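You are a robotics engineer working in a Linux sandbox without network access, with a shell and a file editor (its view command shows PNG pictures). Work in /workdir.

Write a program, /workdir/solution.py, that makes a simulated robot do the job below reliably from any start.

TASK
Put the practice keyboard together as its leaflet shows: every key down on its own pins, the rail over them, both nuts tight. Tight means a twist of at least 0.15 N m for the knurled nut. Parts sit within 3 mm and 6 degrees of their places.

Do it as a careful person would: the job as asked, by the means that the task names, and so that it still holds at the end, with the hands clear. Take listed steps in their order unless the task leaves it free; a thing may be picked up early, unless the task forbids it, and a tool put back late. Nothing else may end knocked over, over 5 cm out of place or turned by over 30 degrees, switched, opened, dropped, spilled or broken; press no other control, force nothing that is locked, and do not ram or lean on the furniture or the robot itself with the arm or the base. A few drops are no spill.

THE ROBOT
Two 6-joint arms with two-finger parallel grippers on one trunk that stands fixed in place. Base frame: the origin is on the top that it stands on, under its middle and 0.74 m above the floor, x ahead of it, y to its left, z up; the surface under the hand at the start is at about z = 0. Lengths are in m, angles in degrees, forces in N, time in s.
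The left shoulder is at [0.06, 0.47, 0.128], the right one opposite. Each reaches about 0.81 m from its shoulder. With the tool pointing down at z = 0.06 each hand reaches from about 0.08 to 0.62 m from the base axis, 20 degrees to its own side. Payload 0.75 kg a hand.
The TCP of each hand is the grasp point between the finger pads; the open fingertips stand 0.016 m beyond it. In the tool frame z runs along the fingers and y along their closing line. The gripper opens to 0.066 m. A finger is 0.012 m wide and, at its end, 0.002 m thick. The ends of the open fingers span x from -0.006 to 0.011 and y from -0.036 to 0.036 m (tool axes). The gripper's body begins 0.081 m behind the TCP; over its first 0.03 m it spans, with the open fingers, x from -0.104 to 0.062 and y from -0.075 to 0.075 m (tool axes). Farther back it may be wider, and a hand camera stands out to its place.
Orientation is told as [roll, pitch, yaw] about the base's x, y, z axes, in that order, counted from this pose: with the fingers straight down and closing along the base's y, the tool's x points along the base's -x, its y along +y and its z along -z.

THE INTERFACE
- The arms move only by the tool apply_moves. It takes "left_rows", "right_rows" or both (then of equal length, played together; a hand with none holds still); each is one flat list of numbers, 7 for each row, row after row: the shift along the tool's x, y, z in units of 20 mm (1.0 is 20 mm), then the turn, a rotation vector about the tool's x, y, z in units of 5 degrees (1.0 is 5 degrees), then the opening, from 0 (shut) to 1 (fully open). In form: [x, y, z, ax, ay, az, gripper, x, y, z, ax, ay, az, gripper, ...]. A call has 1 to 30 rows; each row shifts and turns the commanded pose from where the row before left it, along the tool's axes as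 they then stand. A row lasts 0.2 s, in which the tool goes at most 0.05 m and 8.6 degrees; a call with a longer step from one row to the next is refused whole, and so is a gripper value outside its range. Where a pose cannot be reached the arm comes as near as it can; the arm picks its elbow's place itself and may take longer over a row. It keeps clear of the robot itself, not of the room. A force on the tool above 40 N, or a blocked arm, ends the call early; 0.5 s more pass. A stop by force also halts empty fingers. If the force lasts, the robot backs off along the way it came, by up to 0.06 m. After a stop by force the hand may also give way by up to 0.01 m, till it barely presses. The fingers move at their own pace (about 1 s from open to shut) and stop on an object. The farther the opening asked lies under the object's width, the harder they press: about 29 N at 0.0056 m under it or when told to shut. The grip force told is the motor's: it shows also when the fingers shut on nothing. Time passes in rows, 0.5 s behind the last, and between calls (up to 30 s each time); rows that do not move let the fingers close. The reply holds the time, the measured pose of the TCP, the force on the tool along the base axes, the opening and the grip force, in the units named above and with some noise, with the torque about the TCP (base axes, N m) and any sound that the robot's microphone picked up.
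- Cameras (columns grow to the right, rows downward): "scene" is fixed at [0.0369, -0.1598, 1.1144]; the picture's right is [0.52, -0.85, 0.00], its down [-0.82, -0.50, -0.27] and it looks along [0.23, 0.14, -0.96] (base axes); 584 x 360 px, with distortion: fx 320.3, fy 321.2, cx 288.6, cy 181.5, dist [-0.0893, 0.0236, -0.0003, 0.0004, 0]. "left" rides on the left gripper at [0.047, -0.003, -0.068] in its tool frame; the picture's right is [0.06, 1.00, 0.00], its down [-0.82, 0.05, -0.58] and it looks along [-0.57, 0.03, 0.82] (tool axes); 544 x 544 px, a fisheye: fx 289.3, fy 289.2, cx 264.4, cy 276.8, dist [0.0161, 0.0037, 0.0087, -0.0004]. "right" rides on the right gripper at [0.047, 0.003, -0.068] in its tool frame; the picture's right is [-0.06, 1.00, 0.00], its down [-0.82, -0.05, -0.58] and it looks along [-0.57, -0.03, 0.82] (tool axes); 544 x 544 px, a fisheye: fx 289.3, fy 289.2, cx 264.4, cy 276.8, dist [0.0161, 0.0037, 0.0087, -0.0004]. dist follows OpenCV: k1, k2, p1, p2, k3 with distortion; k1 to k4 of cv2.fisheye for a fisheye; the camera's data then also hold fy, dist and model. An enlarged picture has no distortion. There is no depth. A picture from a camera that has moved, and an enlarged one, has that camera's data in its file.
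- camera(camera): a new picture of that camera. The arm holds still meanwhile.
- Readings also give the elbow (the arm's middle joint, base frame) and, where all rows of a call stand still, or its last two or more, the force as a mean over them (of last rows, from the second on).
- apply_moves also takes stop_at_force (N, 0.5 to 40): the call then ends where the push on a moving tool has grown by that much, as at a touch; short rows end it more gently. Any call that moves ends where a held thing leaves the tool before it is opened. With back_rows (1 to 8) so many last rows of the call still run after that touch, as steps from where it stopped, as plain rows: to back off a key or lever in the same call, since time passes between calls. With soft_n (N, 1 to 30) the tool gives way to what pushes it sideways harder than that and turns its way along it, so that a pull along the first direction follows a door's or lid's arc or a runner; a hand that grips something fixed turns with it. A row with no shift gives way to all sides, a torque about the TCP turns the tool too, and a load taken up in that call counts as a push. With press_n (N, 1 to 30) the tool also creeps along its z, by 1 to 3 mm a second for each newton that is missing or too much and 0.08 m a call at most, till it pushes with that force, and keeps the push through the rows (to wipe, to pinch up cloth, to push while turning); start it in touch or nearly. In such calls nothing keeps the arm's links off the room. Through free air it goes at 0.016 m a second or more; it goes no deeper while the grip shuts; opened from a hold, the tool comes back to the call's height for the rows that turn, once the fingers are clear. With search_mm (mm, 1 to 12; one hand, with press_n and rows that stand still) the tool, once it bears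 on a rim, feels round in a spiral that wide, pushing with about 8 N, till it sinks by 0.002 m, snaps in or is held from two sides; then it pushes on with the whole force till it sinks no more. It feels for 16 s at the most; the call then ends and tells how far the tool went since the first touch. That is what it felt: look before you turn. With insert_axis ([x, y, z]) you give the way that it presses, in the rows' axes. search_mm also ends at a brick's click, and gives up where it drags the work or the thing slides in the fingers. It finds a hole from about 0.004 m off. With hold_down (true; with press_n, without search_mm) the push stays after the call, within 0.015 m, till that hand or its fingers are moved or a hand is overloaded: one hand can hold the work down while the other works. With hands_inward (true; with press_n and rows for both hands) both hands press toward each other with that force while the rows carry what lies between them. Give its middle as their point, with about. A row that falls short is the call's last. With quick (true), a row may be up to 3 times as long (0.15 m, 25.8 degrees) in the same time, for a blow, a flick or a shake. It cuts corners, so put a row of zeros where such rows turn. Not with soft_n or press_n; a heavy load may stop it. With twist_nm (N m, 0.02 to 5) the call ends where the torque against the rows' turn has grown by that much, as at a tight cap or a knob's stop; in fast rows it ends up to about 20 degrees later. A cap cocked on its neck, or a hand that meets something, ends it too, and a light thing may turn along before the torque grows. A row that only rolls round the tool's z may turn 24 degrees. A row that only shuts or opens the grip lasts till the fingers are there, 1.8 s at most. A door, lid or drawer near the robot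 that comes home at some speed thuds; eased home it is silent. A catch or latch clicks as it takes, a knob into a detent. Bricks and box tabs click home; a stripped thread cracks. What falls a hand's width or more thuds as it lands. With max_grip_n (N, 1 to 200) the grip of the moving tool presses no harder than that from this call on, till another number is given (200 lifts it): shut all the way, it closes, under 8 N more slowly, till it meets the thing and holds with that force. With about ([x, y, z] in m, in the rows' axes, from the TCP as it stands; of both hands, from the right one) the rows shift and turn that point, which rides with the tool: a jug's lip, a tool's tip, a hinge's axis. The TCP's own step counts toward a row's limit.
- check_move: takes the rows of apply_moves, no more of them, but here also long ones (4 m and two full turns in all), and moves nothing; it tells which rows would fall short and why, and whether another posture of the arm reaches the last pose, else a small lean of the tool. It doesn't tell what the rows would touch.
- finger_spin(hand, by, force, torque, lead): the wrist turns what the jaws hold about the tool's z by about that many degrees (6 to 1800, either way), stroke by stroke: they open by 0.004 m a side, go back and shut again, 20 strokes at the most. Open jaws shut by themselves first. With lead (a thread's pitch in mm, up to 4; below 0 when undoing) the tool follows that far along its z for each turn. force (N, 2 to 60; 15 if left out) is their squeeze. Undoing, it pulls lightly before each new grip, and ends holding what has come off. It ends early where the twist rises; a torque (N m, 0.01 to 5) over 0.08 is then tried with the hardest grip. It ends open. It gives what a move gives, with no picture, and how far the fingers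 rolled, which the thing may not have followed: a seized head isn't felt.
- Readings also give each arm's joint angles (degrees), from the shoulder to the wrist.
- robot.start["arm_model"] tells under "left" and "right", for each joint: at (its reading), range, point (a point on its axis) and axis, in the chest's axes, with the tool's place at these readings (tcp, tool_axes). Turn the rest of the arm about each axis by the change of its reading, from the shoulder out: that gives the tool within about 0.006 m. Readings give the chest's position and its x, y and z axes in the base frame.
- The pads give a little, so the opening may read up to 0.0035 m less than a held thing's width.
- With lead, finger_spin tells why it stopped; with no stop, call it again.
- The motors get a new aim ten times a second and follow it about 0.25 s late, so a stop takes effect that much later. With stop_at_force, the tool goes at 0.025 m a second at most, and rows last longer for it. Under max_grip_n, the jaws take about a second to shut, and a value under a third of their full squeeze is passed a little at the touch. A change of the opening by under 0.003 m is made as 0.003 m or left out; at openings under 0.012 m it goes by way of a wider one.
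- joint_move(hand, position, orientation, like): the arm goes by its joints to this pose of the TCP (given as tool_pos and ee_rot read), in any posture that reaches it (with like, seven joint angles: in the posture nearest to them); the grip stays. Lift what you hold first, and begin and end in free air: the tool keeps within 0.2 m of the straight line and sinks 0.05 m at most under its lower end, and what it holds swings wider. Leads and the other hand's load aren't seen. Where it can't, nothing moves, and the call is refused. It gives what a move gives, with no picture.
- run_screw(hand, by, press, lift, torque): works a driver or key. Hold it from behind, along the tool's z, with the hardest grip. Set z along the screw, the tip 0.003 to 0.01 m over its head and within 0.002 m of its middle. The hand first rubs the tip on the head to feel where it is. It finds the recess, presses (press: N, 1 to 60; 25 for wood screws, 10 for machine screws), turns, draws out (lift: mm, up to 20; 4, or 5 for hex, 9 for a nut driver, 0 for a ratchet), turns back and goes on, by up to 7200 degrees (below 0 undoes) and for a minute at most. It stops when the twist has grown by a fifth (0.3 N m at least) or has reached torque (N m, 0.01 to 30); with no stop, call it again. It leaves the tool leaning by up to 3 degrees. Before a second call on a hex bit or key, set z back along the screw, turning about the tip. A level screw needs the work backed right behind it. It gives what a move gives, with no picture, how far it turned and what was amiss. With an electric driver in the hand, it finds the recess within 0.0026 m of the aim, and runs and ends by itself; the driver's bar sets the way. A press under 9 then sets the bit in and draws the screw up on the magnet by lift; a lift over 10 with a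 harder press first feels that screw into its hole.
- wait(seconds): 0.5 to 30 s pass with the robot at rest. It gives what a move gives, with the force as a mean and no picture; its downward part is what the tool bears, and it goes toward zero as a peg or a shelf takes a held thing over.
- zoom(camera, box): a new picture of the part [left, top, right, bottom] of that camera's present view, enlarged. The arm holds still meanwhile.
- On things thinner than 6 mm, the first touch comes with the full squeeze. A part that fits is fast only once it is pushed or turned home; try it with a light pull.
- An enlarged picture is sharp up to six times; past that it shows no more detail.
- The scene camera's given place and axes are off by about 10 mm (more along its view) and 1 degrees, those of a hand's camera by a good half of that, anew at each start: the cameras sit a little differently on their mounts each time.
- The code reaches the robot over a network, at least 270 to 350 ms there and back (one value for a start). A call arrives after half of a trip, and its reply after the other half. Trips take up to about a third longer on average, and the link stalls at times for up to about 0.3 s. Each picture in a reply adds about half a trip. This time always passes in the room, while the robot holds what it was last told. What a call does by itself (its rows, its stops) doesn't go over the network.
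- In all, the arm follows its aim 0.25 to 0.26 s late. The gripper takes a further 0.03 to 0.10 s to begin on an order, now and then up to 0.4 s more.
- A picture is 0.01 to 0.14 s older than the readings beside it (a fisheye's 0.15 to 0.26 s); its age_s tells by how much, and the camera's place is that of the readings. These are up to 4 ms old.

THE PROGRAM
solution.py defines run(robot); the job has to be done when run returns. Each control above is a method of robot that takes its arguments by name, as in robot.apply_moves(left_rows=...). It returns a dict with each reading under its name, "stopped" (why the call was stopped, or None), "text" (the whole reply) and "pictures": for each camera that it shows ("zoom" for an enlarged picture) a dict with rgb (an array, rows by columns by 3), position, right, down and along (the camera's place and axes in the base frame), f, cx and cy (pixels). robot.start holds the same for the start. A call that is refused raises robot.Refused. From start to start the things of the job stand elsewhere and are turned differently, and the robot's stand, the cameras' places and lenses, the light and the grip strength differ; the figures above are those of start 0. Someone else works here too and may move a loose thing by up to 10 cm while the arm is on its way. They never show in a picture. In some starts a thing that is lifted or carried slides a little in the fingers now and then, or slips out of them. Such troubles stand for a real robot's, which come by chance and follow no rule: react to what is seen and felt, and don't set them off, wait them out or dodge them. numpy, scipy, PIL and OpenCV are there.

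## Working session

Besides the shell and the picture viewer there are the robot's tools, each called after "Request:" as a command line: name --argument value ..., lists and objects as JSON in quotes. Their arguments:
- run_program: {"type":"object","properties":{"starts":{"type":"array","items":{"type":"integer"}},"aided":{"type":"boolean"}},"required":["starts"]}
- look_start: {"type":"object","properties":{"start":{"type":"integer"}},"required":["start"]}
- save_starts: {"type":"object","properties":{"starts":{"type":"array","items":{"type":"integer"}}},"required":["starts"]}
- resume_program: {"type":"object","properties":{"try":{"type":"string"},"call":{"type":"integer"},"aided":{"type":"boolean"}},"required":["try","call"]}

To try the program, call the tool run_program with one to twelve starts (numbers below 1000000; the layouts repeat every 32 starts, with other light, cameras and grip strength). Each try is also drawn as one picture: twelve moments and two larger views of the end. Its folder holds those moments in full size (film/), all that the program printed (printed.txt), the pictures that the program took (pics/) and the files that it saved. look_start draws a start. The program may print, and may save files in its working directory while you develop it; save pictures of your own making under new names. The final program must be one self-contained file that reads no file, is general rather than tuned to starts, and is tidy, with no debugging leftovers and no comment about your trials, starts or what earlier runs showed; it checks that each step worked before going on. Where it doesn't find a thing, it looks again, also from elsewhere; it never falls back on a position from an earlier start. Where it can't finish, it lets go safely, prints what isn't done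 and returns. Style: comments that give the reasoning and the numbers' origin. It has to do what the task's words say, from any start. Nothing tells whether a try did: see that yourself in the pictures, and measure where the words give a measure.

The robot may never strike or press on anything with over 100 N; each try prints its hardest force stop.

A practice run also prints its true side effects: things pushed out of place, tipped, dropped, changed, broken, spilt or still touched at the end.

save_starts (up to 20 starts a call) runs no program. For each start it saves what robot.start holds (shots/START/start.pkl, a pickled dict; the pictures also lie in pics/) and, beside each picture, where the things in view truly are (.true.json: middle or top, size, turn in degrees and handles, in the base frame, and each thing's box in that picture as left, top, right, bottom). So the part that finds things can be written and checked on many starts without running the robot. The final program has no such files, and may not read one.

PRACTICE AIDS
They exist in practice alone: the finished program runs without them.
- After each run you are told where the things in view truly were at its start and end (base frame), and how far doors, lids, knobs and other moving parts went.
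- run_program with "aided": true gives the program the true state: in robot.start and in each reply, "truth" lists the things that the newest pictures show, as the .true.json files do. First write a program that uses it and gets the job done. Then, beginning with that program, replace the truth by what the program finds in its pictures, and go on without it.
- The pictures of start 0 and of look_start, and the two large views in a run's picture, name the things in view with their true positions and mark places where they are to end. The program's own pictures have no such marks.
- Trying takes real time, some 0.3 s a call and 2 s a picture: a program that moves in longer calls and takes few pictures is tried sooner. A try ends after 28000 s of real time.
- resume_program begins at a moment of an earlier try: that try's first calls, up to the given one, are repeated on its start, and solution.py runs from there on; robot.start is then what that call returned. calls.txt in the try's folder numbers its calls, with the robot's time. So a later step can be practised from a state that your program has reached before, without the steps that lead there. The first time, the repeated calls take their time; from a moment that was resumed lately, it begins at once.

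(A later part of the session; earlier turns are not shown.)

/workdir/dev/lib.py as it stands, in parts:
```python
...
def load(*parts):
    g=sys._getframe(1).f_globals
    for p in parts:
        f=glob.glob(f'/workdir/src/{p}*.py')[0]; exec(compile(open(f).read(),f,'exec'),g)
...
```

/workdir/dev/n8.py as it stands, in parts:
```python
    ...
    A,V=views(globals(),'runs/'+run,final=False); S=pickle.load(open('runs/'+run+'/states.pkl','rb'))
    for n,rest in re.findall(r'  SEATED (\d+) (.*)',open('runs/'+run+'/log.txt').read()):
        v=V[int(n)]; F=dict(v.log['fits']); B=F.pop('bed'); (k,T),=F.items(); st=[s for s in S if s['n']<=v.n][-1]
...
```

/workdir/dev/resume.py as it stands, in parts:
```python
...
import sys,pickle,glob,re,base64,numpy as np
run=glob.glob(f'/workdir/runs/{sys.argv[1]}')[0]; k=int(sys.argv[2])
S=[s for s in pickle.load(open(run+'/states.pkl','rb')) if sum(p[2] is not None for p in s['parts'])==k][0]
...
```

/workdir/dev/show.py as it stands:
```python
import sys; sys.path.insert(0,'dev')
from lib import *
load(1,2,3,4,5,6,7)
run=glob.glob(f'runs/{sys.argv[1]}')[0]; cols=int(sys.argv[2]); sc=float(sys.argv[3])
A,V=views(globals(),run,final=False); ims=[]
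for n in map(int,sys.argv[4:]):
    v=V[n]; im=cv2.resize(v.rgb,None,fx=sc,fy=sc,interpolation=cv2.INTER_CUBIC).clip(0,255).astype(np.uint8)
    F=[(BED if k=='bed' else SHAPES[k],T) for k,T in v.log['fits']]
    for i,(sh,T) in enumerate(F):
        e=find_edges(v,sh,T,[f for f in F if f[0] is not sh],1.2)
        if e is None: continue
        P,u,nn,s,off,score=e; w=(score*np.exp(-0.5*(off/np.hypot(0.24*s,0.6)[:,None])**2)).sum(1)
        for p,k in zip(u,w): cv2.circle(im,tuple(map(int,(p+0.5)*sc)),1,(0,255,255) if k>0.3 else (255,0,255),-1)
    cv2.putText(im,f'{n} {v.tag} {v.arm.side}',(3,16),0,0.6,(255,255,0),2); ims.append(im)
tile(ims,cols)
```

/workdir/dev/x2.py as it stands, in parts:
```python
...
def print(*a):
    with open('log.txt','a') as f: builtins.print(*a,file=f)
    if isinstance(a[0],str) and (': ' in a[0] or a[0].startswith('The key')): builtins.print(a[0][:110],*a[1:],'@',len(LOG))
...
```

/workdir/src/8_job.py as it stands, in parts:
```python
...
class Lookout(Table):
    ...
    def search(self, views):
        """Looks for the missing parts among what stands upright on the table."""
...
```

Request:
run_program --starts '[157,146,130]' --aided true

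```text
start 157: the program ran to its end; ended at 1900 s after 785 calls; force stops 0; side effects: none; picture: runs/027_start157/film.png
truly, at the start (base frame, m): key bed middle [0.247, -0.041, 0.038], turned 89.0 degrees; red dot key middle [0.22, -0.237, 0.009], turned -88.0 degrees; sharp key middle [0.35, 0.198, 0.014], turned -89.0 degrees; orange dot key middle [0.331, 0.433, 0.009], turned -116.0 degrees; sharp key middle [0.577, -0.378, 0.014], turned 72.0 degrees; yellow dot key middle [0.468, -0.015, 0.009], turned 1.0 degrees; green dot key middle [0.309, -0.445, 0.009], turned 91.0 degrees; sharp key middle [0.342, -0.487, 0.014], turned -87.0 degrees; teal dot key middle [0.318, 0.145, 0.009], turned -83.0 degrees; sharp key middle [0.279, 0.336, 0.014], turned -79.0 degrees; blue dot key middle [0.339, -0.192, 0.009], turned -90.0 degrees; sharp key middle [0.221, -0.322, 0.014], turned -80.0 degrees; purple dot key middle [0.294, -0.386, 0.009], turned -80.0 degrees; pink dot key middle [0.302, 0.252, 0.009], turned -95.0 degrees; key stop rail middle [0.482, 0.226, 0.006], turned -87.0 degrees; knurled nut middle [0.415, -0.118, 0.007], turned -21.0 degrees
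truly, at the end (base frame, m): key bed middle [0.243, -0.045, 0.038], turned 91.0 degrees; red dot key middle [0.243, -0.127, 0.033], turned 91.0 degrees; sharp key middle [0.213, 0.005, 0.038], turned 92.0 degrees; orange dot key middle [0.242, -0.104, 0.033], turned 91.0 degrees; sharp key middle [0.216, -0.049, 0.038], turned 91.0 degrees; yellow dot key middle [0.242, -0.08, 0.033], turned 91.0 degrees; green dot key middle [0.241, -0.057, 0.033], turned 91.0 degrees; sharp key middle [0.215, -0.09, 0.038], turned 91.0 degrees; teal dot key middle [0.241, -0.033, 0.033], turned 91.0 degrees; sharp key middle [0.214, -0.023, 0.038], turned 92.0 degrees; blue dot key middle [0.24, -0.01, 0.033], turned 91.0 degrees; sharp key middle [0.215, -0.118, 0.038], turned 91.0 degrees; purple dot key middle [0.239, 0.014, 0.033], turned 91.0 degrees; pink dot key middle [0.24, 0.037, 0.033], turned 91.0 degrees; key stop rail middle [0.212, -0.044, 0.055], turned 91.0 degrees; knurled nut middle [0.215, -0.153, 0.068], turned 156.0 degrees
orange: it has turned too far in the fingers @ 57
purple: it is not where it was @ 102
The keyboard is together and both nuts are tight. @ 194
cpu 135

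start 146: the program ran to its end; ended at 1820 s after 796 calls; force stops 0; side effects: none; picture: runs/027_start146/film.png
truly, at the start (base frame, m): key bed middle [0.286, -0.122, 0.038], turned -89.0 degrees; red dot key middle [0.311, -0.393, 0.009], turned -90.0 degrees; sharp key middle [0.272, 0.083, 0.014], turned -86.0 degrees; orange dot key middle [0.214, 0.336, 0.009], turned -73.0 degrees; sharp key middle [0.269, -0.337, 0.014], turned -96.0 degrees; yellow dot key middle [0.326, 0.222, 0.009], turned -97.0 degrees; green dot key middle [0.289, -0.535, 0.009], turned -89.0 degrees; sharp key middle [0.254, -0.587, 0.014], turned -77.0 degrees; teal dot key middle [0.299, 0.039, 0.009], turned -88.0 degrees; sharp key middle [0.603, 0.176, 0.014], turned 34.0 degrees; blue dot key middle [0.311, -0.288, 0.009], turned -90.0 degrees; sharp key middle [0.277, -0.465, 0.014], turned -62.0 degrees; purple dot key middle [0.522, -0.518, 0.009], turned 35.0 degrees; pink dot key middle [0.293, 0.148, 0.009], turned -79.0 degrees; key stop rail middle [0.477, 0.171, 0.006], turned -91.0 degrees; knurled nut middle [0.571, -0.387, 0.007], turned 102.0 degrees
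truly, at the end (base frame, m): key bed middle [0.288, -0.114, 0.038], turned -90.0 degrees; red dot key middle [0.291, -0.032, 0.033], turned -90.0 degrees; sharp key middle [0.317, -0.137, 0.038], turned -90.0 degrees; orange dot key middle [0.292, -0.055, 0.033], turned -90.0 degrees; sharp key middle [0.316, -0.04, 0.038], turned -89.0 degrees; yellow dot key middle [0.291, -0.079, 0.033], turned -90.0 degrees; green dot key middle [0.291, -0.102, 0.033], turned -90.0 degrees; sharp key middle [0.317, -0.069, 0.038], turned -90.0 degrees; teal dot key middle [0.291, -0.125, 0.033], turned -90.0 degrees; sharp key middle [0.318, -0.164, 0.038], turned -90.0 degrees; blue dot key middle [0.292, -0.149, 0.033], turned -90.0 degrees; sharp key middle [0.315, -0.11, 0.038], turned -89.0 degrees; purple dot key middle [0.292, -0.172, 0.033], turned -89.0 degrees; pink dot key middle [0.291, -0.196, 0.033], turned -90.0 degrees; key stop rail middle [0.318, -0.115, 0.055], turned 90.0 degrees; knurled nut middle [0.319, -0.222, 0.068], turned -127.0 degrees
sharp: the hand did not get to it @ 136
nut: the arm did not follow @ 172
The keyboard is together and both nuts are tight. @ 215
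cpu 122

start 130: the program ran to its end; ended at 1993 s after 817 calls; force stops 0; side effects: none; picture: runs/027_start130/film.png
truly, at the start (base frame, m): key bed middle [0.317, -0.204, 0.038], turned -89.0 degrees; red dot key middle [0.314, -0.487, 0.009], turned -86.0 degrees; sharp key middle [0.339, -0.007, 0.014], turned -92.0 degrees; orange dot key middle [0.423, 0.245, 0.009], turned -112.0 degrees; sharp key middle [0.321, -0.415, 0.014], turned -84.0 degrees; yellow dot key middle [0.253, 0.089, 0.009], turned -86.0 degrees; green dot key middle [0.342, -0.645, 0.009], turned -91.0 degrees; sharp key middle [0.387, -0.697, 0.014], turned -83.0 degrees; teal dot key middle [0.317, -0.048, 0.009], turned -93.0 degrees; sharp key middle [0.461, 0.114, 0.014], turned -99.0 degrees; blue dot key middle [0.282, -0.372, 0.009], turned -90.0 degrees; sharp key middle [0.323, -0.533, 0.014], turned -93.0 degrees; purple dot key middle [0.256, -0.588, 0.009], turned -84.0 degrees; pink dot key middle [0.302, 0.034, 0.009], turned -91.0 degrees; key stop rail middle [0.571, 0.038, 0.006], turned 11.0 degrees; knurled nut middle [0.471, -0.554, 0.007], turned -155.0 degrees
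truly, at the end (base frame, m): key bed middle [0.323, -0.199, 0.038], turned -92.0 degrees; red dot key middle [0.329, -0.118, 0.033], turned -92.0 degrees; sharp key middle [0.352, -0.197, 0.038], turned -92.0 degrees; orange dot key middle [0.328, -0.141, 0.033], turned -92.0 degrees; sharp key middle [0.353, -0.128, 0.038], turned -92.0 degrees; yellow dot key middle [0.327, -0.164, 0.033], turned -92.0 degrees; green dot key middle [0.327, -0.188, 0.033], turned -92.0 degrees; sharp key middle [0.352, -0.224, 0.038], turned -92.0 degrees; teal dot key middle [0.326, -0.211, 0.033], turned -92.0 degrees; sharp key middle [0.35, -0.25, 0.038], turned -92.0 degrees; blue dot key middle [0.325, -0.235, 0.033], turned -92.0 degrees; sharp key middle [0.352, -0.156, 0.038], turned -92.0 degrees; purple dot key middle [0.324, -0.258, 0.033], turned -92.0 degrees; pink dot key middle [0.322, -0.281, 0.033], turned -92.0 degrees; key stop rail middle [0.355, -0.201, 0.055], turned -92.0 degrees; knurled nut middle [0.358, -0.093, 0.068], turned 43.0 degrees
sharp: it has turned too far in the fingers @ 105
sharp: stopped in row 4 (right hand): the held thing left the tool; the commanded pose is now the measured one @ 119
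sharp: stopped in row 6 (left hand): the held thing left the tool; the commanded pose is now the measured one @ 148
sharp: it has turned too far in the fingers @ 161
rail: the hand did not get to it @ 178
rail: the hand did not get to it @ 183
The keyboard is together and both nuts are tight. @ 223
cpu 172
```

```bash
cd /workdir; cat > dev/tb.py <<'E'
# context of each trouble in logs: tb.py GLOB before after
import sys,glob,re
b,a=int(sys.argv[2]),int(sys.argv[3]); pat=sys.argv[4] if len(sys.argv)>4 else r'^\w+: '
for r in sorted(glob.glob('/workdir/runs/'+sys.argv[1])):
    L=[re.sub(r' +',' ',l.rstrip()).replace('[ ','[').replace(' ]',']')[:170] for l in open(r+'/log.txt')]
    keep=sorted({j for i,l in enumerate(L) if re.search(pat,l) for j in range(max(0,i-b),min(len(L),i+a+1))})
    if keep: print('=====',r.split('/')[-1])
    for k,j in enumerate(keep):
        if k and j>keep[k-1]+1: print('...')
        print(L[j])
E
python3 dev/tb.py '027*' 7 1; grep -c . runs/027*/log.txt; grep -h -E "pushed|PROD|RETRY" runs/027*/log.txt
```

```text
===== 027_start130
 held 103 0.58 3 [-0.38 -3.73 -2.74 -9.35 -0.13 0.33]
 bed 103 ['0.72'] [0.19 0.13 -0.35 -0.51 0.17 -0.02]
 settled [-0.02 0.37 27.83] ([0.344, -0.131, 0.073], 11, -89.0)
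 held 104 0.61 7 [0.41 -12.95 -10.56 -30. 0.34 0.35]
 bed 104 ['0.66'] [-0.25 0.28 -0.31 -0.46 0.15 0.02]
 off [-0.48 -14.03 6.44 -29.84 0.75 0.24] [-5.1, -2.7, 11.1] ([0.341, -0.131, 0.069], 19, -90.0)
 RETRY False
sharp: it has turned too far in the fingers
 held 105 0.29 7 [0.26 1.49 -1.18 -3.7 0.02 0.06]
...
sharp right -20/90/0/0 goal t 801.5
 sight 116 0.70 [-0.28 -0.17 -0.4 0.04 -0.06 -0.38]
 sight 117 0.66 [0.05 0.31 -0.32 -0.01 0.11 0.1]
 down 0.9 -0.1 -0.1
 width 9.9 10
 held 118 0.75 3 [-0.24 0.09 1.51 -0.21 -0.21 0.23]
 TEXT t: 827.2 | left_tool_pos: [0.2789, 0.4623, 0.2017] | left_ee_rot: [-4.5, -0.7, 2.5] | left_force: [0.7, 0.4, -0.5] | left_ft_torque: [0.03, 0.0, 0.0] | left_opening
sharp: stopped in row 4 (right hand): the held thing left the tool; the commanded pose is now the measured one
 slot [0.99]
...
 slot [1.01]
sharp left -20/90/0/0 (array([288.81, 19.35]), -77) t 346.6
 sight 146 0.90 [-0.33 -0.13 0.04 -0.08 -0.03 0.2]
 sight 147 0.98 [0.11 -0.12 -0.02 0.01 -0.11 -0.08]
 down -0.3 0.5 0.6
 width 9.9 10
 TEXT t: 1055.0 | left_tool_pos: [0.4211, 0.1216, 0.0816] | left_ee_rot: [-3.0, 1.8, -5.4] | left_force: [2.4, -2.1, 1.2] | left_ft_torque: [0.12, 0.17, -0.03] | left_ope
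sharp: stopped in row 6 (left hand): the held thing left the tool; the commanded pose is now the measured one
 review rail 0.83 [-0.26 -2.46 -0.28 -0.19 2.41 -0.14]
...
 held 159 0.70 3 [0.11 -2.48 2.16 -0.47 -0.01 0.1]
 bed 159 ['0.63'] [-0.29 -0.03 0.29 -0.36 0.04 0.21]
 settled [-0.11 0.31 28.5] ([0.35, -0.253, 0.064], 3, -88.0)
 held 160 0.61 7 [-0.23 7.19 8.24 17.37 -0.52 0.66]
 bed 160 ['0.57'] [-0.25 -0.06 -0.04 -0.34 0.04 0.04]
 off [-2.44 5.17 26.77 17.58 -0.1 0.58] [-8.6, -3.7, 23.5] ([0.346, -0.251, 0.07], 20, -88.0)
 RETRY False
sharp: it has turned too far in the fingers
 held 161 0.89 1 [0.26 0.48 -0.87 0.46 0.09 0.32]
...
 width 21.3 22
 held 174 0.79 3 [0.67 0.02 0. 0.03 -0. 0.5]
 held 175 0.78 3 [-0.12 0.03 -0.14 0.21 -0.03 0.02]
rail right 0/90/0/0 goal t 1279.6
 sight 176 0.94 [1.02 -1.08 -0.42 -0.08 0. 0.18]
 sight 177 0.67 [-0.17 -0.02 -0.1 0.02 0. 0.04]
 down 0.1 -1.4 5.1
rail: the hand did not get to it
 review rail 0.79 [-1.45 1.32 -0.45 0.05 0.21 -0.13]
rail right 0/90/0/0 goal t 1350.4
 sight 181 0.90 [1.75 -1.4 0.65 -0.03 -0.21 0.1]
 sight 182 0.62 [-0.26 0.04 0.12 0.03 -0. 0.03]
 down 0.9 -2.7 10.4
rail: the hand did not get to it
 review rail 0.67 [-1.39 1.07 -0.06 0.14 -0.23 0.01]
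===== 027_start146
 bed 133 ['0.61'] [-0.19 0.15 0.36 -0.14 -0.05 0.17]
 SEATED 133 0.37 [0.37 -1.23 0.75 0.42 0.38 0.2] ([0.316, -0.145, 0.038], 0, -89.0)
 slot [0.99]
sharp left 45/90/20/0 (array([139.63, 57.01]), -15) t 680.8
 sight 134 0.70 [0.68 1.69 -0.51 -0.07 -0.03 -0.12]
 sight 135 0.65 [0.27 0.81 -1.07 -0.3 0.04 0.42]
 down 1.1 4.6 1.4
sharp: the hand did not get to it
 review sharp 0.80 [-0.33 -0.23 -1.48 0.52 -0.32 -0.47]
...
 bed 170 ['0.06', '0.61'] [-8.42 2.27 -0.23 -0.28 0.28 -0.25]
 grip 23.0 [-1.17 -0.15 7.45] ([0.318, -0.005, 0.072], 0, -117.0)
 twist [0. -0.04 0.03 0.09 0.16 0.2 0.4 0.31 0.34 0.46]
 stroke 1371.0 q6 -144 None [-0.11, -0.11, 0.46] [0.19 0.7 -1.15] ([0.318, -0.005, 0.072], 0, -123.0)
 bed 171 ['0.63'] [0.6 -0.71 0.25 -0.16 -0.01 -0.4]
 SEATED 171 0.69 [0.55 0.64 2.44 -0.36 -0.02 0.4] ([0.318, -0.005, 0.072], 0, -123.0)
 TEXT t: 1385.5 | left_tool_pos: [0.1661, 0.5512, 0.2255] | left_ee_rot: [0.5, 30.3, 6.2] | left_force: [-2.4, -2.7, -2.8] | left_mean force: [-2.61, -1.34, -2.49] | left
nut: the arm did not follow
 found nut [573.02 -387.77 0.] 0 0 tilt 0 err 2
===== 027_start157
 held 55 0.78 3 [0.09 0.63 0.41 0.14 0.1 -0.03]
 bed 55 ['0.48'] [0.65 0.26 2.08 -0.08 0.07 -0.06]
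 settled [-0.28 -0.36 28.2] ([0.241, -0.105, 0.064], 1, 89.0)
 held 56 0.54 3 [0.06 3.14 3.96 9.33 -0.06 0.49]
 bed 56 ['0.44', '0.63'] [4.99 -1.06 0.72 -0.22 -0.06 0.1]
 off [-2.99 0.08 23.87 8.49 -0.23 0.87] [0.1, -1.0, 11.3] ([0.244, -0.103, 0.056], 9, 90.0)
 RETRY False
orange: it has turned too far in the fingers
 held 57 0.84 3 [-0.06 -4.59 -2.51 -4.45 0.09 -1.24]
...
 bed 98 ['0.68'] [0.06 -0.06 -0.07 0.04 -0.13 0.03]
 off [0.28 -0.44 10.64 -0.15 0.26 -0.09] [0.0, 0.6, 2.5] ([0.246, -0.006, 0.044], 0, 89.0)
 bed 99 ['0.61'] [0.17 0.24 -0.08 0.13 -0.1 -0.01]
 SEATED 99 1.00 [-0.09 -0.27 -0.57 -0.13 0.01 -0.11] ([0.246, -0.006, 0.033], 0, 89.0)
purple right -18/90/0/0 goal t 753.2
 sight 100 1.00 [-0.21 0.27 -0.29 0.07 -0.1 -0.04] 0.95
 sight 101 0.00 [0. 0. 0.29 -0.07 0.1 -0.] -0.00
purple: it is not where it was
 review sharp 0.66 [0.12 0.1 0.29 -0.05 -0.15 0.01]
runs/027_start130/log.txt:469
runs/027_start146/log.txt:383
runs/027_start157/log.txt:406
  RETRY False
  PROD 1.0 [ 0.29  0.46 -0.79] [-1.8, -3.4, -0.3]
  RETRY False
  RETRY False
  PROD -1.0 [0.38 0.72 0.51] [4.3, 4.4, -0.6]
  RETRY False
  pushed 0 [0.24 0.15 5.03] 122 right
  pushed 0 [ 0.29 -1.57  6.47] 105 right
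  RETRY False
  pushed 0 [-0.09 -0.35  5.04] 125 right
  pushed 1 [0.07 0.98 7.13] 113 right
  RETRY False
  RETRY False
  RETRY False
  RETRY False
  RETRY True
  pushed 0 [-0.94 -0.79  9.43] -49 right
  pushed 0 [-2.79 -0.35  2.56] -34 right
```

```bash
cd /workdir; python3 dev/tb.py '027_start146' 32 2 'did not follow' | cut -c1-200; grep -A0 "TEXT" runs/027_start146/log.txt | cut -c1-700; python3 dev/show.py 027_start146 4 0.9 166 168 169 170 171 2>&1 | tail -1
```

```text
===== 027_start146
nut right 0/150/0/0 goal t 1194.5
 sight 161 1.00 [0.36 0.23 0.23 0.01 0.02 0.01]
 sight 162 1.00 [0.19 0.12 0.05 -0. -0.01 0.]
 down -0.1 -0.2 0.6
 width 22.3 23.5
 held 163 0.88 1 [-2.39 1.04 1.48 -0.01 -0.01 -0.]
 held 164 0.73 3 [0.06 0.1 0.43 0.03 0.02 -0.]
 bed 164 ['0.54'] [0.94 -0.87 -0.31 0.36 -0.15 -0.05]
 held 165 0.84 3 [-0.21 0.1 -0.4 0.02 0.03 -0.]
 bed 165 ['0.46'] [0.05 0.4 -0.06 0.25 -0.16 -0.07]
 settled [0.01 0.58 18.57] ([0.315, -0.015, 0.088], 0, 151.0)
 peck 0 [0. 0.] [-0.08 -0.35 5.04] 0.4
 pushed 0 [-0.09 -0.35 5.04] 125 right
 held 166 0.82 3 [-0.11 0.24 -0.03 0. 0.02 -0.]
 bed 166 ['0.45', '0.37'] [-0.14 -0. -0.04 0.23 -0.17 -0.09]
 off [-0.8 0.29 3.48 0.77 1.45 52.81] [2.1, 4.5, 6.0] ([0.315, -0.014, 0.073], 0, -157.0)
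 bed 167 ['0.55'] [0.13 -0.46 -0.12 0.15 -0.26 0.09]
 SEATED 167 0.84 [0.47 0.07 5.6 -0.76 0.32 -0.09] ([0.315, -0.014, 0.073], 0, -157.0)
tighten left 46 -1.0 t 1153.3
 bed 168 ['0.64'] [-0.35 -0.12 0.04 -0.23 -0.11 -0.15]
 grip 22.1 [-1.72 -0.16 4.76] ([0.315, -0.014, 0.073], 0, -155.0)
 stroke 1301.5 q6 156 None [0.07, -0.13, 0.04] [-0.8 1.18 -0.17] ([0.315, -0.014, 0.072], 0, -109.0)
 bed 169 ['0.61'] [-1.1 0.66 0.06 -0.15 -0.19 -0.15]
 grip 22.1 [-1.54 -4.13 5.87] ([0.318, -0.006, 0.072], 0, -94.0)
 stroke 1332.8 q6 -108 stopped in row 9 (left hand): the torque grew by the amount asked; the commanded pose is now the measured one [0.19, 0.02, -0.03] [-9.66 -2.24 -0.7
 bed 170 ['0.06', '0.61'] [-8.42 2.27 -0.23 -0.28 0.28 -0.25]
 grip 23.0 [-1.17 -0.15 7.45] ([0.318, -0.005, 0.072], 0, -117.0)
 twist [0. -0.04 0.03 0.09 0.16 0.2 0.4 0.31 0.34 0.46]
 stroke 1371.0 q6 -144 None [-0.11, -0.11, 0.46] [0.19 0.7 -1.15] ([0.318, -0.005, 0.072], 0, -123.0)
 bed 171 ['0.63'] [0.6 -0.71 0.25 -0.16 -0.01 -0.4]
 SEATED 171 0.69 [0.55 0.64 2.44 -0.36 -0.02 0.4] ([0.318, -0.005, 0.072], 0, -123.0)
 TEXT t: 1385.5 | left_tool_pos: [0.1661, 0.5512, 0.2255] | left_ee_rot: [0.5, 30.3, 6.2] | left_force: [-2.4, -2.7, -2.8] | left_mean force: [-2.61, -1.34, -2.49] | left
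nut: the arm did not follow
 found nut [573.02 -387.77 0.] 0 0 tilt 0 err 2
nut right 0/-90/20/0 (array([454.41, -307.83]), -97) t 1477.8
    TEXT t: 1385.5 | left_tool_pos: [0.1661, 0.5512, 0.2255] | left_ee_rot: [0.5, 30.3, 6.2] | left_force: [-2.4, -2.7, -2.8] | left_mean force: [-2.61, -1.34, -2.49] | left_ft_torque: [-0.04, -0.18, 0.02] | left_opening: 0.0659 | left_grasp_force: 0.0 | left_joint angles: [-23.6, -25.1, 0.0, 120.3, -10.0, 113.5, -19.3] | left_elbow: [-0.007, 0.4409, 0.425] | right_tool_pos: [0.276, -0.4759, 0.2013] | right_ee_rot: [-2.3, -0.6, [ 3.34 -6.11  6.54 -0.72 -0.12 -0.02]
```

View /workdir/pics/m.png

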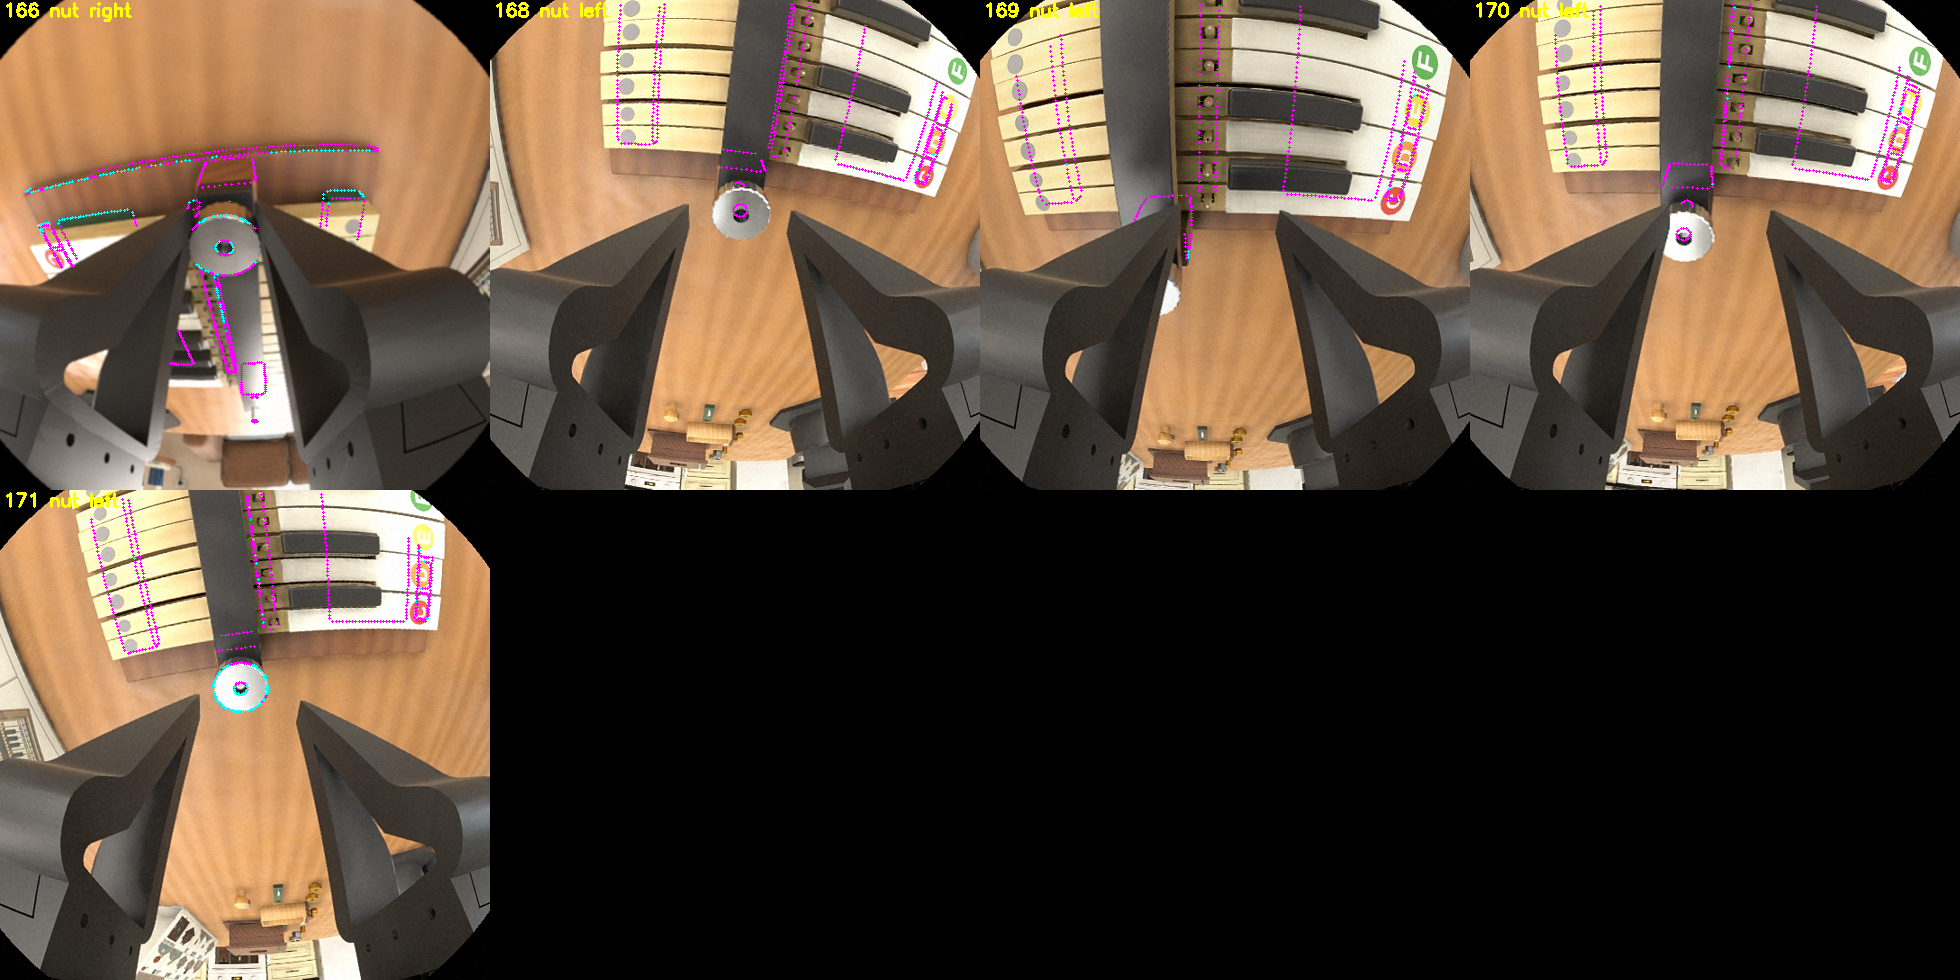

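```bash
cd /workdir; cat dev/n1.py; python3 dev/n1.py 027_start146 168 172 | cut -c1-220
```

```text
import sys; sys.path.insert(0,'dev')
from lib import *
load(1,2,3,4,5,6,7)
np.set_printoptions(precision=1,suppress=True,linewidth=200)
run=glob.glob(f'runs/{sys.argv[1]}')[0]; C=pickle.load(open(run+'/calls.pkl','rb')); lo,hi=int(sys.argv[2]),int(sys.argv[3])
for side,n,t,cmd,q,lag,F,M,w,o in C:
    if lo<=n<=hi:
        A=forward(side,cmd[-1].astype(float)); B=forward(side,q)
        print(n,t,len(cmd)-1,'at',moved(B,[0,0,12]),'cmd-at',moved(A,[0,0,12])-moved(B,[0,0,12]),'dq',cmd[-1]-q,'F',F,'w%.1f'%w)
print(q)
168 1269.0 36 at [ 278.5 -475.7  188.4] cmd-at [-4.7  0.8  0.7] dq [ 0.9 -0.9  0.5 -0.7  0.4  0.7] F [4.9, 0.7, 2.4] w35.1
168 1278.3 37 at [315.5 -14.8  97.8] cmd-at [-3.2 -0.6 14.3] dq [ 0.  -2.2  1.2 -0.9 -0.7  0.4] F [6.1, -10.9, 2.0] w37.8
169 1281.0 6 at [313.5 -13.3  66.8] cmd-at [-4.6 -1.6 -0. ] dq [-0.1 -0.   0.1 -1.1  0.1  0.4] F [0.6, -0.5, 3.1] w37.8
169 1283.0 6 at [312.6 -14.2  69.4] cmd-at [-3.6 -0.8 -1.2] dq [-0.1 -0.2  0.6 -0.8 -0.3  0.4] F [0.5, -1.2, 3.0] w37.8
169 1285.0 6 at [313.3 -13.7  67.4] cmd-at [-4.3 -1.2  0.7] dq [-0.1 -0.7  1.2 -0.9 -0.9  0.1] F [0.3, -2.2, 3.0] w37.8
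169 1287.1 6 at [312.2 -12.6  66.8] cmd-at [-3.2 -2.  -0.1] dq [-0.1 -0.1  0.2 -0.9 -0.3  0.1] F [-0.5, 1.0, 1.4] w37.8
169 1289.1 6 at [313.7 -12.3  69.8] cmd-at [-4.1 -2.8 -1.9] dq [-0.1  0.3 -0.1 -1.2 -0.1  0.1] F [0.2, -0.8, 3.4] w37.8
169 1290.6 1 at [313.9 -12.2  69.3] cmd-at [-4.4 -2.9 -1.4] dq [-0.2  0.2 -0.1 -0.9 -0.1  0.2] F [0.1, 2.0, 4.9] w22.1
169 1301.5 46 at [313.2 -12.8  67.9] cmd-at [-3.6 -2.3 -0. ] dq [-0.1 -0.2  0.4 -0.9 -0.5  0.6] F [-1.1, 3.8, 9.2] w22.1
169 1302.7 1 at [315.5 -12.2  67.3] cmd-at [-6.  -2.9  0.6] dq [-0.3 -0.4  0.5 -1.  -0.4  0.3] F [-1.5, 5.4, 3.0] w37.0
169 1307.0 17 at [284.6 -31.5  67.5] cmd-at [24.9 16.4  0.4] dq [ 3.  -0.6  1.1  0.3  0.  -1.6] F [-4.6, -5.6, 3.3] w36.7
170 1309.7 6 at [316.2 -14.4  70.6] cmd-at [-5.7 -0.3 -1.3] dq [-0.2 -0.4  1.1 -0.9 -0.4 -0. ] F [0.5, -1.4, 2.0] w37.1
170 1311.8 6 at [313.9 -12.5  68.3] cmd-at [-4.4 -1.5 -0.7] dq [-0.1  0.1 -0.  -0.9  0.2  0. ] F [0.3, -0.6, 2.4] w37.1
170 1313.8 6 at [314.6 -13.1  68.8] cmd-at [-4.7 -0.9  0.1] dq [-0.1 -0.5  0.9 -1.  -0.5  0. ] F [-0.7, 1.5, 1.4] w37.1
170 1315.8 6 at [313.8 -13.2  67.9] cmd-at [-4.1 -0.5 -0.2] dq [-0.1 -0.3  0.6 -0.8 -0.2  0.1] F [0.3, -0.3, 2.7] w37.1
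170 1317.8 6 at [314.1 -11.8  67.4] cmd-at [-4.5 -1.8  0.2] dq [-0.1 -0.4  0.7 -1.  -0.5 -0. ] F [0.5, -1.8, 2.0] w37.1
170 1319.9 6 at [313.7 -12.6  68.1] cmd-at [-3.9 -1.1 -0.6] dq [-0.1 -0.4  0.8 -0.8 -0.6 -0. ] F [-0.3, 0.9, 1.9] w37.1
170 1322.0 6 at [313.5 -12.5  66.3] cmd-at [-3.7 -1.3  0.9] dq [-0.1 -0.3  0.4 -0.9 -0.2  0. ] F [1.8, -2.5, 2.7] w37.1
170 1324.0 6 at [314.  -13.3  68.7] cmd-at [-4.2 -0.6 -1. ] dq [-0.1 -0.3  0.8 -0.9 -0.4 -0. ] F [-0.5, -0.4, 2.0] w37.1
170 1326.0 6 at [313.2 -13.4  68. ] cmd-at [-3.5 -0.3 -0.7] dq [-0.1 -0.2  0.5 -0.7 -0.1  0. ] F [-0.1, -1.8, 2.7] w37.1
170 1328.0 6 at [314.3 -12.5  68.4] cmd-at [-4.6 -1.1 -0.7] dq [-0.1 -0.2  0.5 -1.1 -0.2  0. ] F [0.0, -0.8, 2.1] w37.1
170 1329.4 1 at [318.8 -11.1  68.2] cmd-at [-9.1 -2.5 -0.5] dq [-0.6 -0.3  0.7 -1.  -0.2 -0.2] F [2.2, -1.3, 5.3] w22.1
170 1332.8 46 at [305.3 -15.2  67.3] cmd-at [4.4 1.6 0.4] dq [  0.7  -0.4   0.6  -0.5  -0.7 264.2] F [1.9, -1.9, 1.1] w13.4
170 1334.1 1 at [304.4 -15.7  67.6] cmd-at [ 0.9  0.5 -0.3] dq [ 0.1 -0.   0.1  0.  -0.1  0.4] F [1.2, -3.5, 0.8] w37.5
170 1335.9 5 at [305.3 -16.5  98.2] cmd-at [ 0.7 -0.1 12.3] dq [ 0.1 -1.8  0.9 -0.1 -0.7  0.4] F [3.9, -7.2, -0.5] w37.5
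170 1338.7 4 at [304.1 -14.5  90.4] cmd-at [ 1.2 -2.   7.8] dq [ 0.  -0.7 -0.3  0.  -0.3 -0.4] F [-2.1, 1.5, 0.5] w37.5
171 1341.6 6 at [311.8  -2.8  61.9] cmd-at [ 0.5 -2.7  6. ] dq [ 0.  -0.2 -0.8 -0.3  0.3 -0.1] F [-1.3, 1.2, 2.2] w37.5
171 1343.7 6 at [314.5  -2.   63.9] cmd-at [-0.3 -3.5  6. ] dq [-0.1 -0.3 -0.7 -0.2  0.1 -0. ] F [-2.2, 4.6, 0.6] w37.5
171 1345.7 6 at [317.3  -4.4  67. ] cmd-at [-1.7 -1.8  4.7] dq [-0.1 -0.7  0.3 -0.4 -0.4  0.1] F [1.0, -2.2, 0.8] w37.5
171 1347.8 6 at [315.1  -3.8  66. ] cmd-at [ 0.4 -2.1  4.6] dq [-0.1 -0.3 -0.4  0.   0.   0. ] F [-0.5, 1.1, 2.1] w37.5
171 1349.8 6 at [315.4  -4.   65.1] cmd-at [ 0.5 -2.3  6.5] dq [ 0.1 -0.6 -0.2 -0.4 -0.3  0.3] F [-1.7, 4.0, 0.4] w37.5
171 1351.8 6 at [314.8  -4.6  65.8] cmd-at [ 0.9 -2.1  5.8] dq [ 0.  -0.4 -0.3 -0.1 -0.1  0.2] F [-2.6, 5.9, 0.2] w37.5
171 1353.8 6 at [317.1  -3.4  67. ] cmd-at [-0.8 -3.2  4.9] dq [-0.2 -0.2 -0.6 -0.1  0.1 -0. ] F [-0.9, 1.7, 1.0] w37.5
171 1355.9 6 at [317.1  -5.   66.3] cmd-at [-0.7 -2.   6.4] dq [-0.  -0.6 -0.2 -0.3 -0.   0.1] F [0.7, -2.1, 1.7] w37.5
171 1357.9 6 at [315.8  -4.6  68. ] cmd-at [ 0.4 -2.1  4.3] dq [-0.  -0.1 -0.6 -0.1  0.2  0.1] F [1.0, -1.2, 1.8] w37.5
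171 1360.0 6 at [316.4  -3.8  66.6] cmd-at [-0.1 -3.   6.3] dq [-0.1 -0.5 -0.3 -0.3 -0.3  0.2] F [-2.4, 4.7, 1.1] w37.5
171 1361.5 1 at [317.5  -3.4  66.6] cmd-at [-1.3 -3.4  6.3] dq [-0.3 -0.4 -0.4 -0.1 -0.   0.1] F [-3.4, 6.4, 2.8] w23.0
171 1362.6 1 at [317.6  -4.4  66.5] cmd-at [-1.3 -2.3  6.4] dq [-0.2 -0.5 -0.3 -0.1  0.1  0.2] F [2.6, -5.3, 8.8] w22.3
171 1363.8 1 at [317.6  -4.3  66.5] cmd-at [-1.3 -2.5  6.4] dq [-0.2 -0.6 -0.2 -0.1 -0.1  0.5] F [0.9, -0.3, 4.1] w22.3
171 1364.8 1 at [317.6  -4.3  66.4] cmd-at [-1.3 -2.5  6.5] dq [-0.2 -0.5 -0.3 -0.1  0.1  0.5] F [3.0, -4.0, 8.1] w22.3
171 1365.8 1 at [317.6  -4.3  66.5] cmd-at [-1.3 -2.5  6.4] dq [-0.2 -0.6 -0.2 -0.1 -0.   1.1] F [-2.2, 5.6, -0.2] w22.3
171 1366.9 1 at [317.7  -4.3  66.4] cmd-at [-1.4 -2.5  6.5] dq [-0.2 -0.5 -0.3 -0.2  0.1  1.8] F [2.0, -6.4, 8.5] w22.3
171 1367.9 1 at [317.7  -4.2  66.4] cmd-at [-1.4 -2.5  6.5] dq [-0.2 -0.5 -0.4 -0.1  0.2  2.2] F [0.8, -3.3, 8.5] w22.4
171 1368.9 1 at [317.7  -4.2  66.5] cmd-at [-1.5 -2.6  6.4] dq [-0.3 -0.5 -0.3  0.1  0.1  2.8] F [0.1, -0.1, 8.1] w22.4
171 1369.9 1 at [317.8  -4.2  66.8] cmd-at [-1.6 -2.6  6.1] dq [-0.3 -0.5 -0.3  0.   0.1  2.3] F [2.8, -4.1, 9.1] w22.3
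171 1371.0 1 at [317.9  -4.1  66.9] cmd-at [-1.6 -2.7  6. ] dq [-0.3 -0.4 -0.4 -0.   0.1  3. ] F [-3.7, 5.9, 0.2] w22.3
171 1373.2 1 at [319.   -4.3  66.9] cmd-at [-2.7 -2.5  6. ] dq [-0.4 -0.5 -0.3 -0.   0.2  3.2] F [3.5, -4.3, 2.6] w37.2
171 1375.5 7 at [314.9  -3.4 108.8] cmd-at [ 1.1 -3.  25. ] dq [-0.1 -1.3 -2.4  0.   1.4  3.3] F [0.5, -1.4, -3.8] w37.2
172 1385.5 38 at [160.1 550.7 215.1] cmd-at [34.9  7.8  8.2] dq [-3.3  6.1 -6.5  0.7  0.1  0. ] F [-2.4, -2.7, -2.8] w65.9
172 1387.2 4 at [159.5 549.8 227.9] cmd-at [-0.8 -0.4  2.4] dq [ 0.  -0.6 -0.2 -0.   0.2  0.1] F [0.3, 0.1, -3.5] w65.9
172 1390.9 9 at [194.  657.  218.8] cmd-at [1.8 2.  3.4] dq [-0.1 -0.3 -0.6  0.2 -0.2 -0.1] F [-3.9, -3.3, -1.3] w65.9
[  1.5 -26.8 121.4  -3.2  85.8   2.5]
```

```bash
cd /workdir; cat > dev/n10.py <<'E'
import sys; sys.path.insert(0,'dev')
from lib import *
load(1,2,3,4,5,6,7)
run=glob.glob(f'runs/{sys.argv[1]}')[0]; C=pickle.load(open(run+'/calls.pkl','rb')); lo,hi=int(sys.argv[2]),int(sys.argv[3])
for side,n,t,cmd,q,lag,F,M,w,o in C:
    if lo<=n<=hi and side==sys.argv[4]:
        print(n,t,len(cmd)-1,'q',q,'dq',(cmd[-1]-q).round(1),'lag',lag.round(1).tolist())
E
python3 dev/n10.py 027_start146 168 170 left | cut -c1-230 | head -14;  python3 dev/n10.py 027_start146 130 140 left | cut -c1-230
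```

```text
168 1278.3 37 q [ -62.46   43.3    45.96    0.64   91.04 -159.35] dq [ 0.  -2.2  1.2 -0.9 -0.7  0.4] lag [[-0.1, -1.6, -0.5, -1.2, -0.5, 0.5], [0.2, 0.3, 0.5, -0.2, 0.2, 0.6]]
169 1281.0 6 q [ -62.29   43.4    51.7    -0.07   85.57 -159.39] dq [-0.1 -0.   0.1 -1.1  0.1  0.4] lag [[-0.0, -1.6, -0.5, -1.2, -0.6, 0.4], [0.2, 0.3, 0.8, -0.2, 0.2, 0.6]]
169 1283.0 6 q [ -62.32   43.55   50.92   -0.35   86.3  -159.4 ] dq [-0.1 -0.2  0.6 -0.8 -0.3  0.4] lag [[-0.1, -1.6, -0.5, -1.2, -0.3, 0.4], [0.2, 0.3, 0.5, -0.2, 0.2, 0.6]]
169 1285.0 6 q [ -62.29   44.09   50.33   -0.17   86.83 -159.08] dq [-0.1 -0.7  1.2 -0.9 -0.9  0.1] lag [[-0.1, -1.6, -0.5, -1.2, -0.3, 0.4], [0.2, 0.3, 0.5, -0.2, 0.2, 0.6]]
169 1287.1 6 q [ -62.32   43.46   51.59   -0.24   86.   -159.11] dq [-0.1 -0.1  0.2 -0.9 -0.3  0.1] lag [[-0.1, -1.6, -0.5, -1.1, -0.5, 0.4], [0.2, 0.3, 0.8, -0.2, 0.2, 0.6]]
169 1289.1 6 q [ -62.32   43.11   51.66    0.16   85.92 -159.13] dq [-0.1  0.3 -0.1 -1.2 -0.1  0.1] lag [[-0.1, -1.6, -0.5, -1.1, -0.4, 0.3], [0.2, 0.3, 0.6, -0.2, 0.2, 0.6]]
169 1290.6 1 q [ -62.17   43.15   51.68   -0.16   85.87 -159.16] dq [-0.2  0.2 -0.1 -0.9 -0.1  0.2] lag [[-0.1, -1.6, -0.5, -1.1, -0.3, 0.3], [0.2, 0.3, 0.3, -0.2, 0.2, 0.6]]
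169 1301.5 46 q [-62.28  43.6   51.12  -0.14  86.31 155.84] dq [-0.1 -0.2  0.4 -0.9 -0.5  0.6] lag [[-0.1, -1.6, -0.5, -1.1, -0.3, 0.3], [0.2, 0.3, 0.3, -0.2, 0.2, 0.6]]
169 1302.7 1 q [-62.08  43.72  51.01   0.    86.25 156.12] dq [-0.3 -0.4  0.5 -1.  -0.4  0.3] lag [[-0.1, -1.6, -0.5, -1.1, -0.3, 0.3], [0.2, 0.3, 0.3, -0.2, 0.2, 0.6]]
169 1307.0 17 q [ -65.36   44.     50.48   -1.32   85.76 -156.96] dq [ 3.  -0.6  1.1  0.3  0.  -1.6] lag [[-0.1, -1.6, -0.5, -1.1, -0.3, 0.3], [0.2, 0.3, 0.3, -0.2, 0.2, 0.6]]
170 1309.7 6 q [ -62.06   43.68   50.46   -0.17   86.25 -158.95] dq [-0.2 -0.4  1.1 -0.9 -0.4 -0. ] lag [[-0.1, -1.6, -0.5, -1.1, -0.3, 0.3], [0.2, 0.3, 0.3, -0.2, 0.2, 0.6]]
170 1311.8 6 q [ -62.17   43.16   51.86   -0.2    85.59 -159.16] dq [-0.1  0.1 -0.  -0.9  0.2  0. ] lag [[-0.1, -1.6, -0.5, -1.0, -0.4, 0.2], [0.2, 0.3, 0.6, -0.2, 0.2, 0.6]]
170 1313.8 6 q [ -62.23   43.76   50.66    0.04   86.53 -159.13] dq [-0.1 -0.5  0.9 -1.  -0.5  0. ] lag [[-0.1, -1.6, -0.5, -1.0, -0.1, 0.1], [0.2, 0.3, 0.4, -0.2, 0.2, 0.6]]
170 1315.8 6 q [ -62.2    43.55   51.21   -0.22   86.07 -159.19] dq [-0.1 -0.3  0.6 -0.8 -0.2  0.1] lag [[-0.1, -1.6, -0.5, -1.0, -0.3, 0.1], [0.2, 0.3, 0.6, -0.2, 0.2, 0.6]]
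134 945.9 35 q [ -23.35   39.42   56.86  -11.76   67.57 -146.2 ] dq [-0.2 -0.1  1.2 -0.6 -0.9  0.4] lag [[-0.0, -1.6, -0.5, -0.5, -0.4, 0.4], [0.3, 0.1, 0.5, -1.0, 0.1, 0.8]]
135 948.6 6 q [ -23.46   41.4    63.67  -12.56   59.14 -144.2 ] dq [-0.1  0.1  0.7 -0.9 -0.7  0.6] lag [[-0.1, -1.6, -0.5, -0.5, -0.6, 0.4], [0.3, 0.0, 0.8, -1.0, 0.1, 0.7]]
136 951.1 6 q [ -23.43   41.44   64.9   -13.14   57.79 -143.91] dq [-0.1 -0.   0.7 -0.8 -0.8  0.3] lag [[-0.1, -1.6, -0.5, -0.7, -0.6, 0.4], [0.3, 0.0, 0.8, -1.0, 0.1, 0.6]]
136 953.2 6 q [ -22.86   42.78   66.06  -13.55   54.74 -143.31] dq [-0.1  0.1  0.8 -0.9 -0.5  0.5] lag [[-0.1, -1.6, -0.5, -0.7, -0.7, 0.4], [0.3, 0.0, 0.7, -1.0, 0.1, 0.6]]
136 954.2 1 q [ -22.85   42.76   66.17  -13.57   54.65 -143.28] dq [-0.1  0.1  0.7 -0.9 -0.4  0.5] lag [[-0.1, -1.6, -0.5, -0.8, -0.6, 0.4], [0.3, 0.0, 0.8, -1.0, 0.1, 0.6]]
136 955.4 1 q [ -22.87   42.82   66.4   -13.98   54.47 -143.  ] dq [-0.   0.   0.5 -0.5 -0.3  0.2] lag [[-0.1, -1.6, -0.5, -0.8, -0.6, 0.4], [0.3, 0.0, 0.8, -1.0, 0.1, 0.6]]
136 958.5 11 q [ -22.83   38.17   54.17  -12.6    71.05 -147.2 ] dq [-0.1 -2.2  0.5 -0.3 -0.4  0.5] lag [[-0.1, -1.6, -0.5, -0.8, -0.6, 0.4], [0.3, 0.0, 0.8, -1.0, 0.1, 0.6]]
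136 972.5 59 q [-28.53  31.42  56.47  -0.93  75.8  122.16] dq [-0.1 -1.7  0.7 -0.3 -0.4  0.4] lag [[-0.1, -1.8, -0.1, -0.8, -0.6, 0.4], [0.3, 0.0, 0.8, -0.7, -0.1, 0.6]]
137 986.2 57 q [ -14.59  -18.99  132.29  -53.39   22.21 -134.83] dq [ 0.1 -0.6  0.6 -1.5  0.1  1.2] lag [[-0.1, -1.8, -0.1, -0.8, -0.6, 0.4], [0.3, 0.0, 0.7, -0.5, -0.2, 0.5]]
138 1002.6 66 q [-62.1   25.88  70.7   45.31  80.6  168.13] dq [-0.  -0.5  0.3 -0.3 -0.6  0.3] lag [[-0.1, -1.4, -0.1, -0.8, -0.4, 0.7], [0.3, 0.0, 0.7, -0.9, -0.2, 0.5]]
139 1025.2 88 q [ -23.2    38.68   58.36  -11.78   66.79 -146.48] dq [ 0.1 -0.   1.1 -0.7 -0.9  0.6] lag [[-0.0, -1.4, 0.1, -0.8, -0.4, 0.7], [0.3, -0.2, 0.7, -0.7, -0.4, 0.4]]
140 1027.7 6 q [ -23.22   41.22   63.51  -13.01   59.41 -144.27] dq [-0.1  0.1  1.  -0.7 -1.   0.6] lag [[-0.0, -1.4, 0.1, -0.8, -0.6, 0.7], [0.2, -0.1, 0.8, -0.7, -0.4, 0.5]]
```

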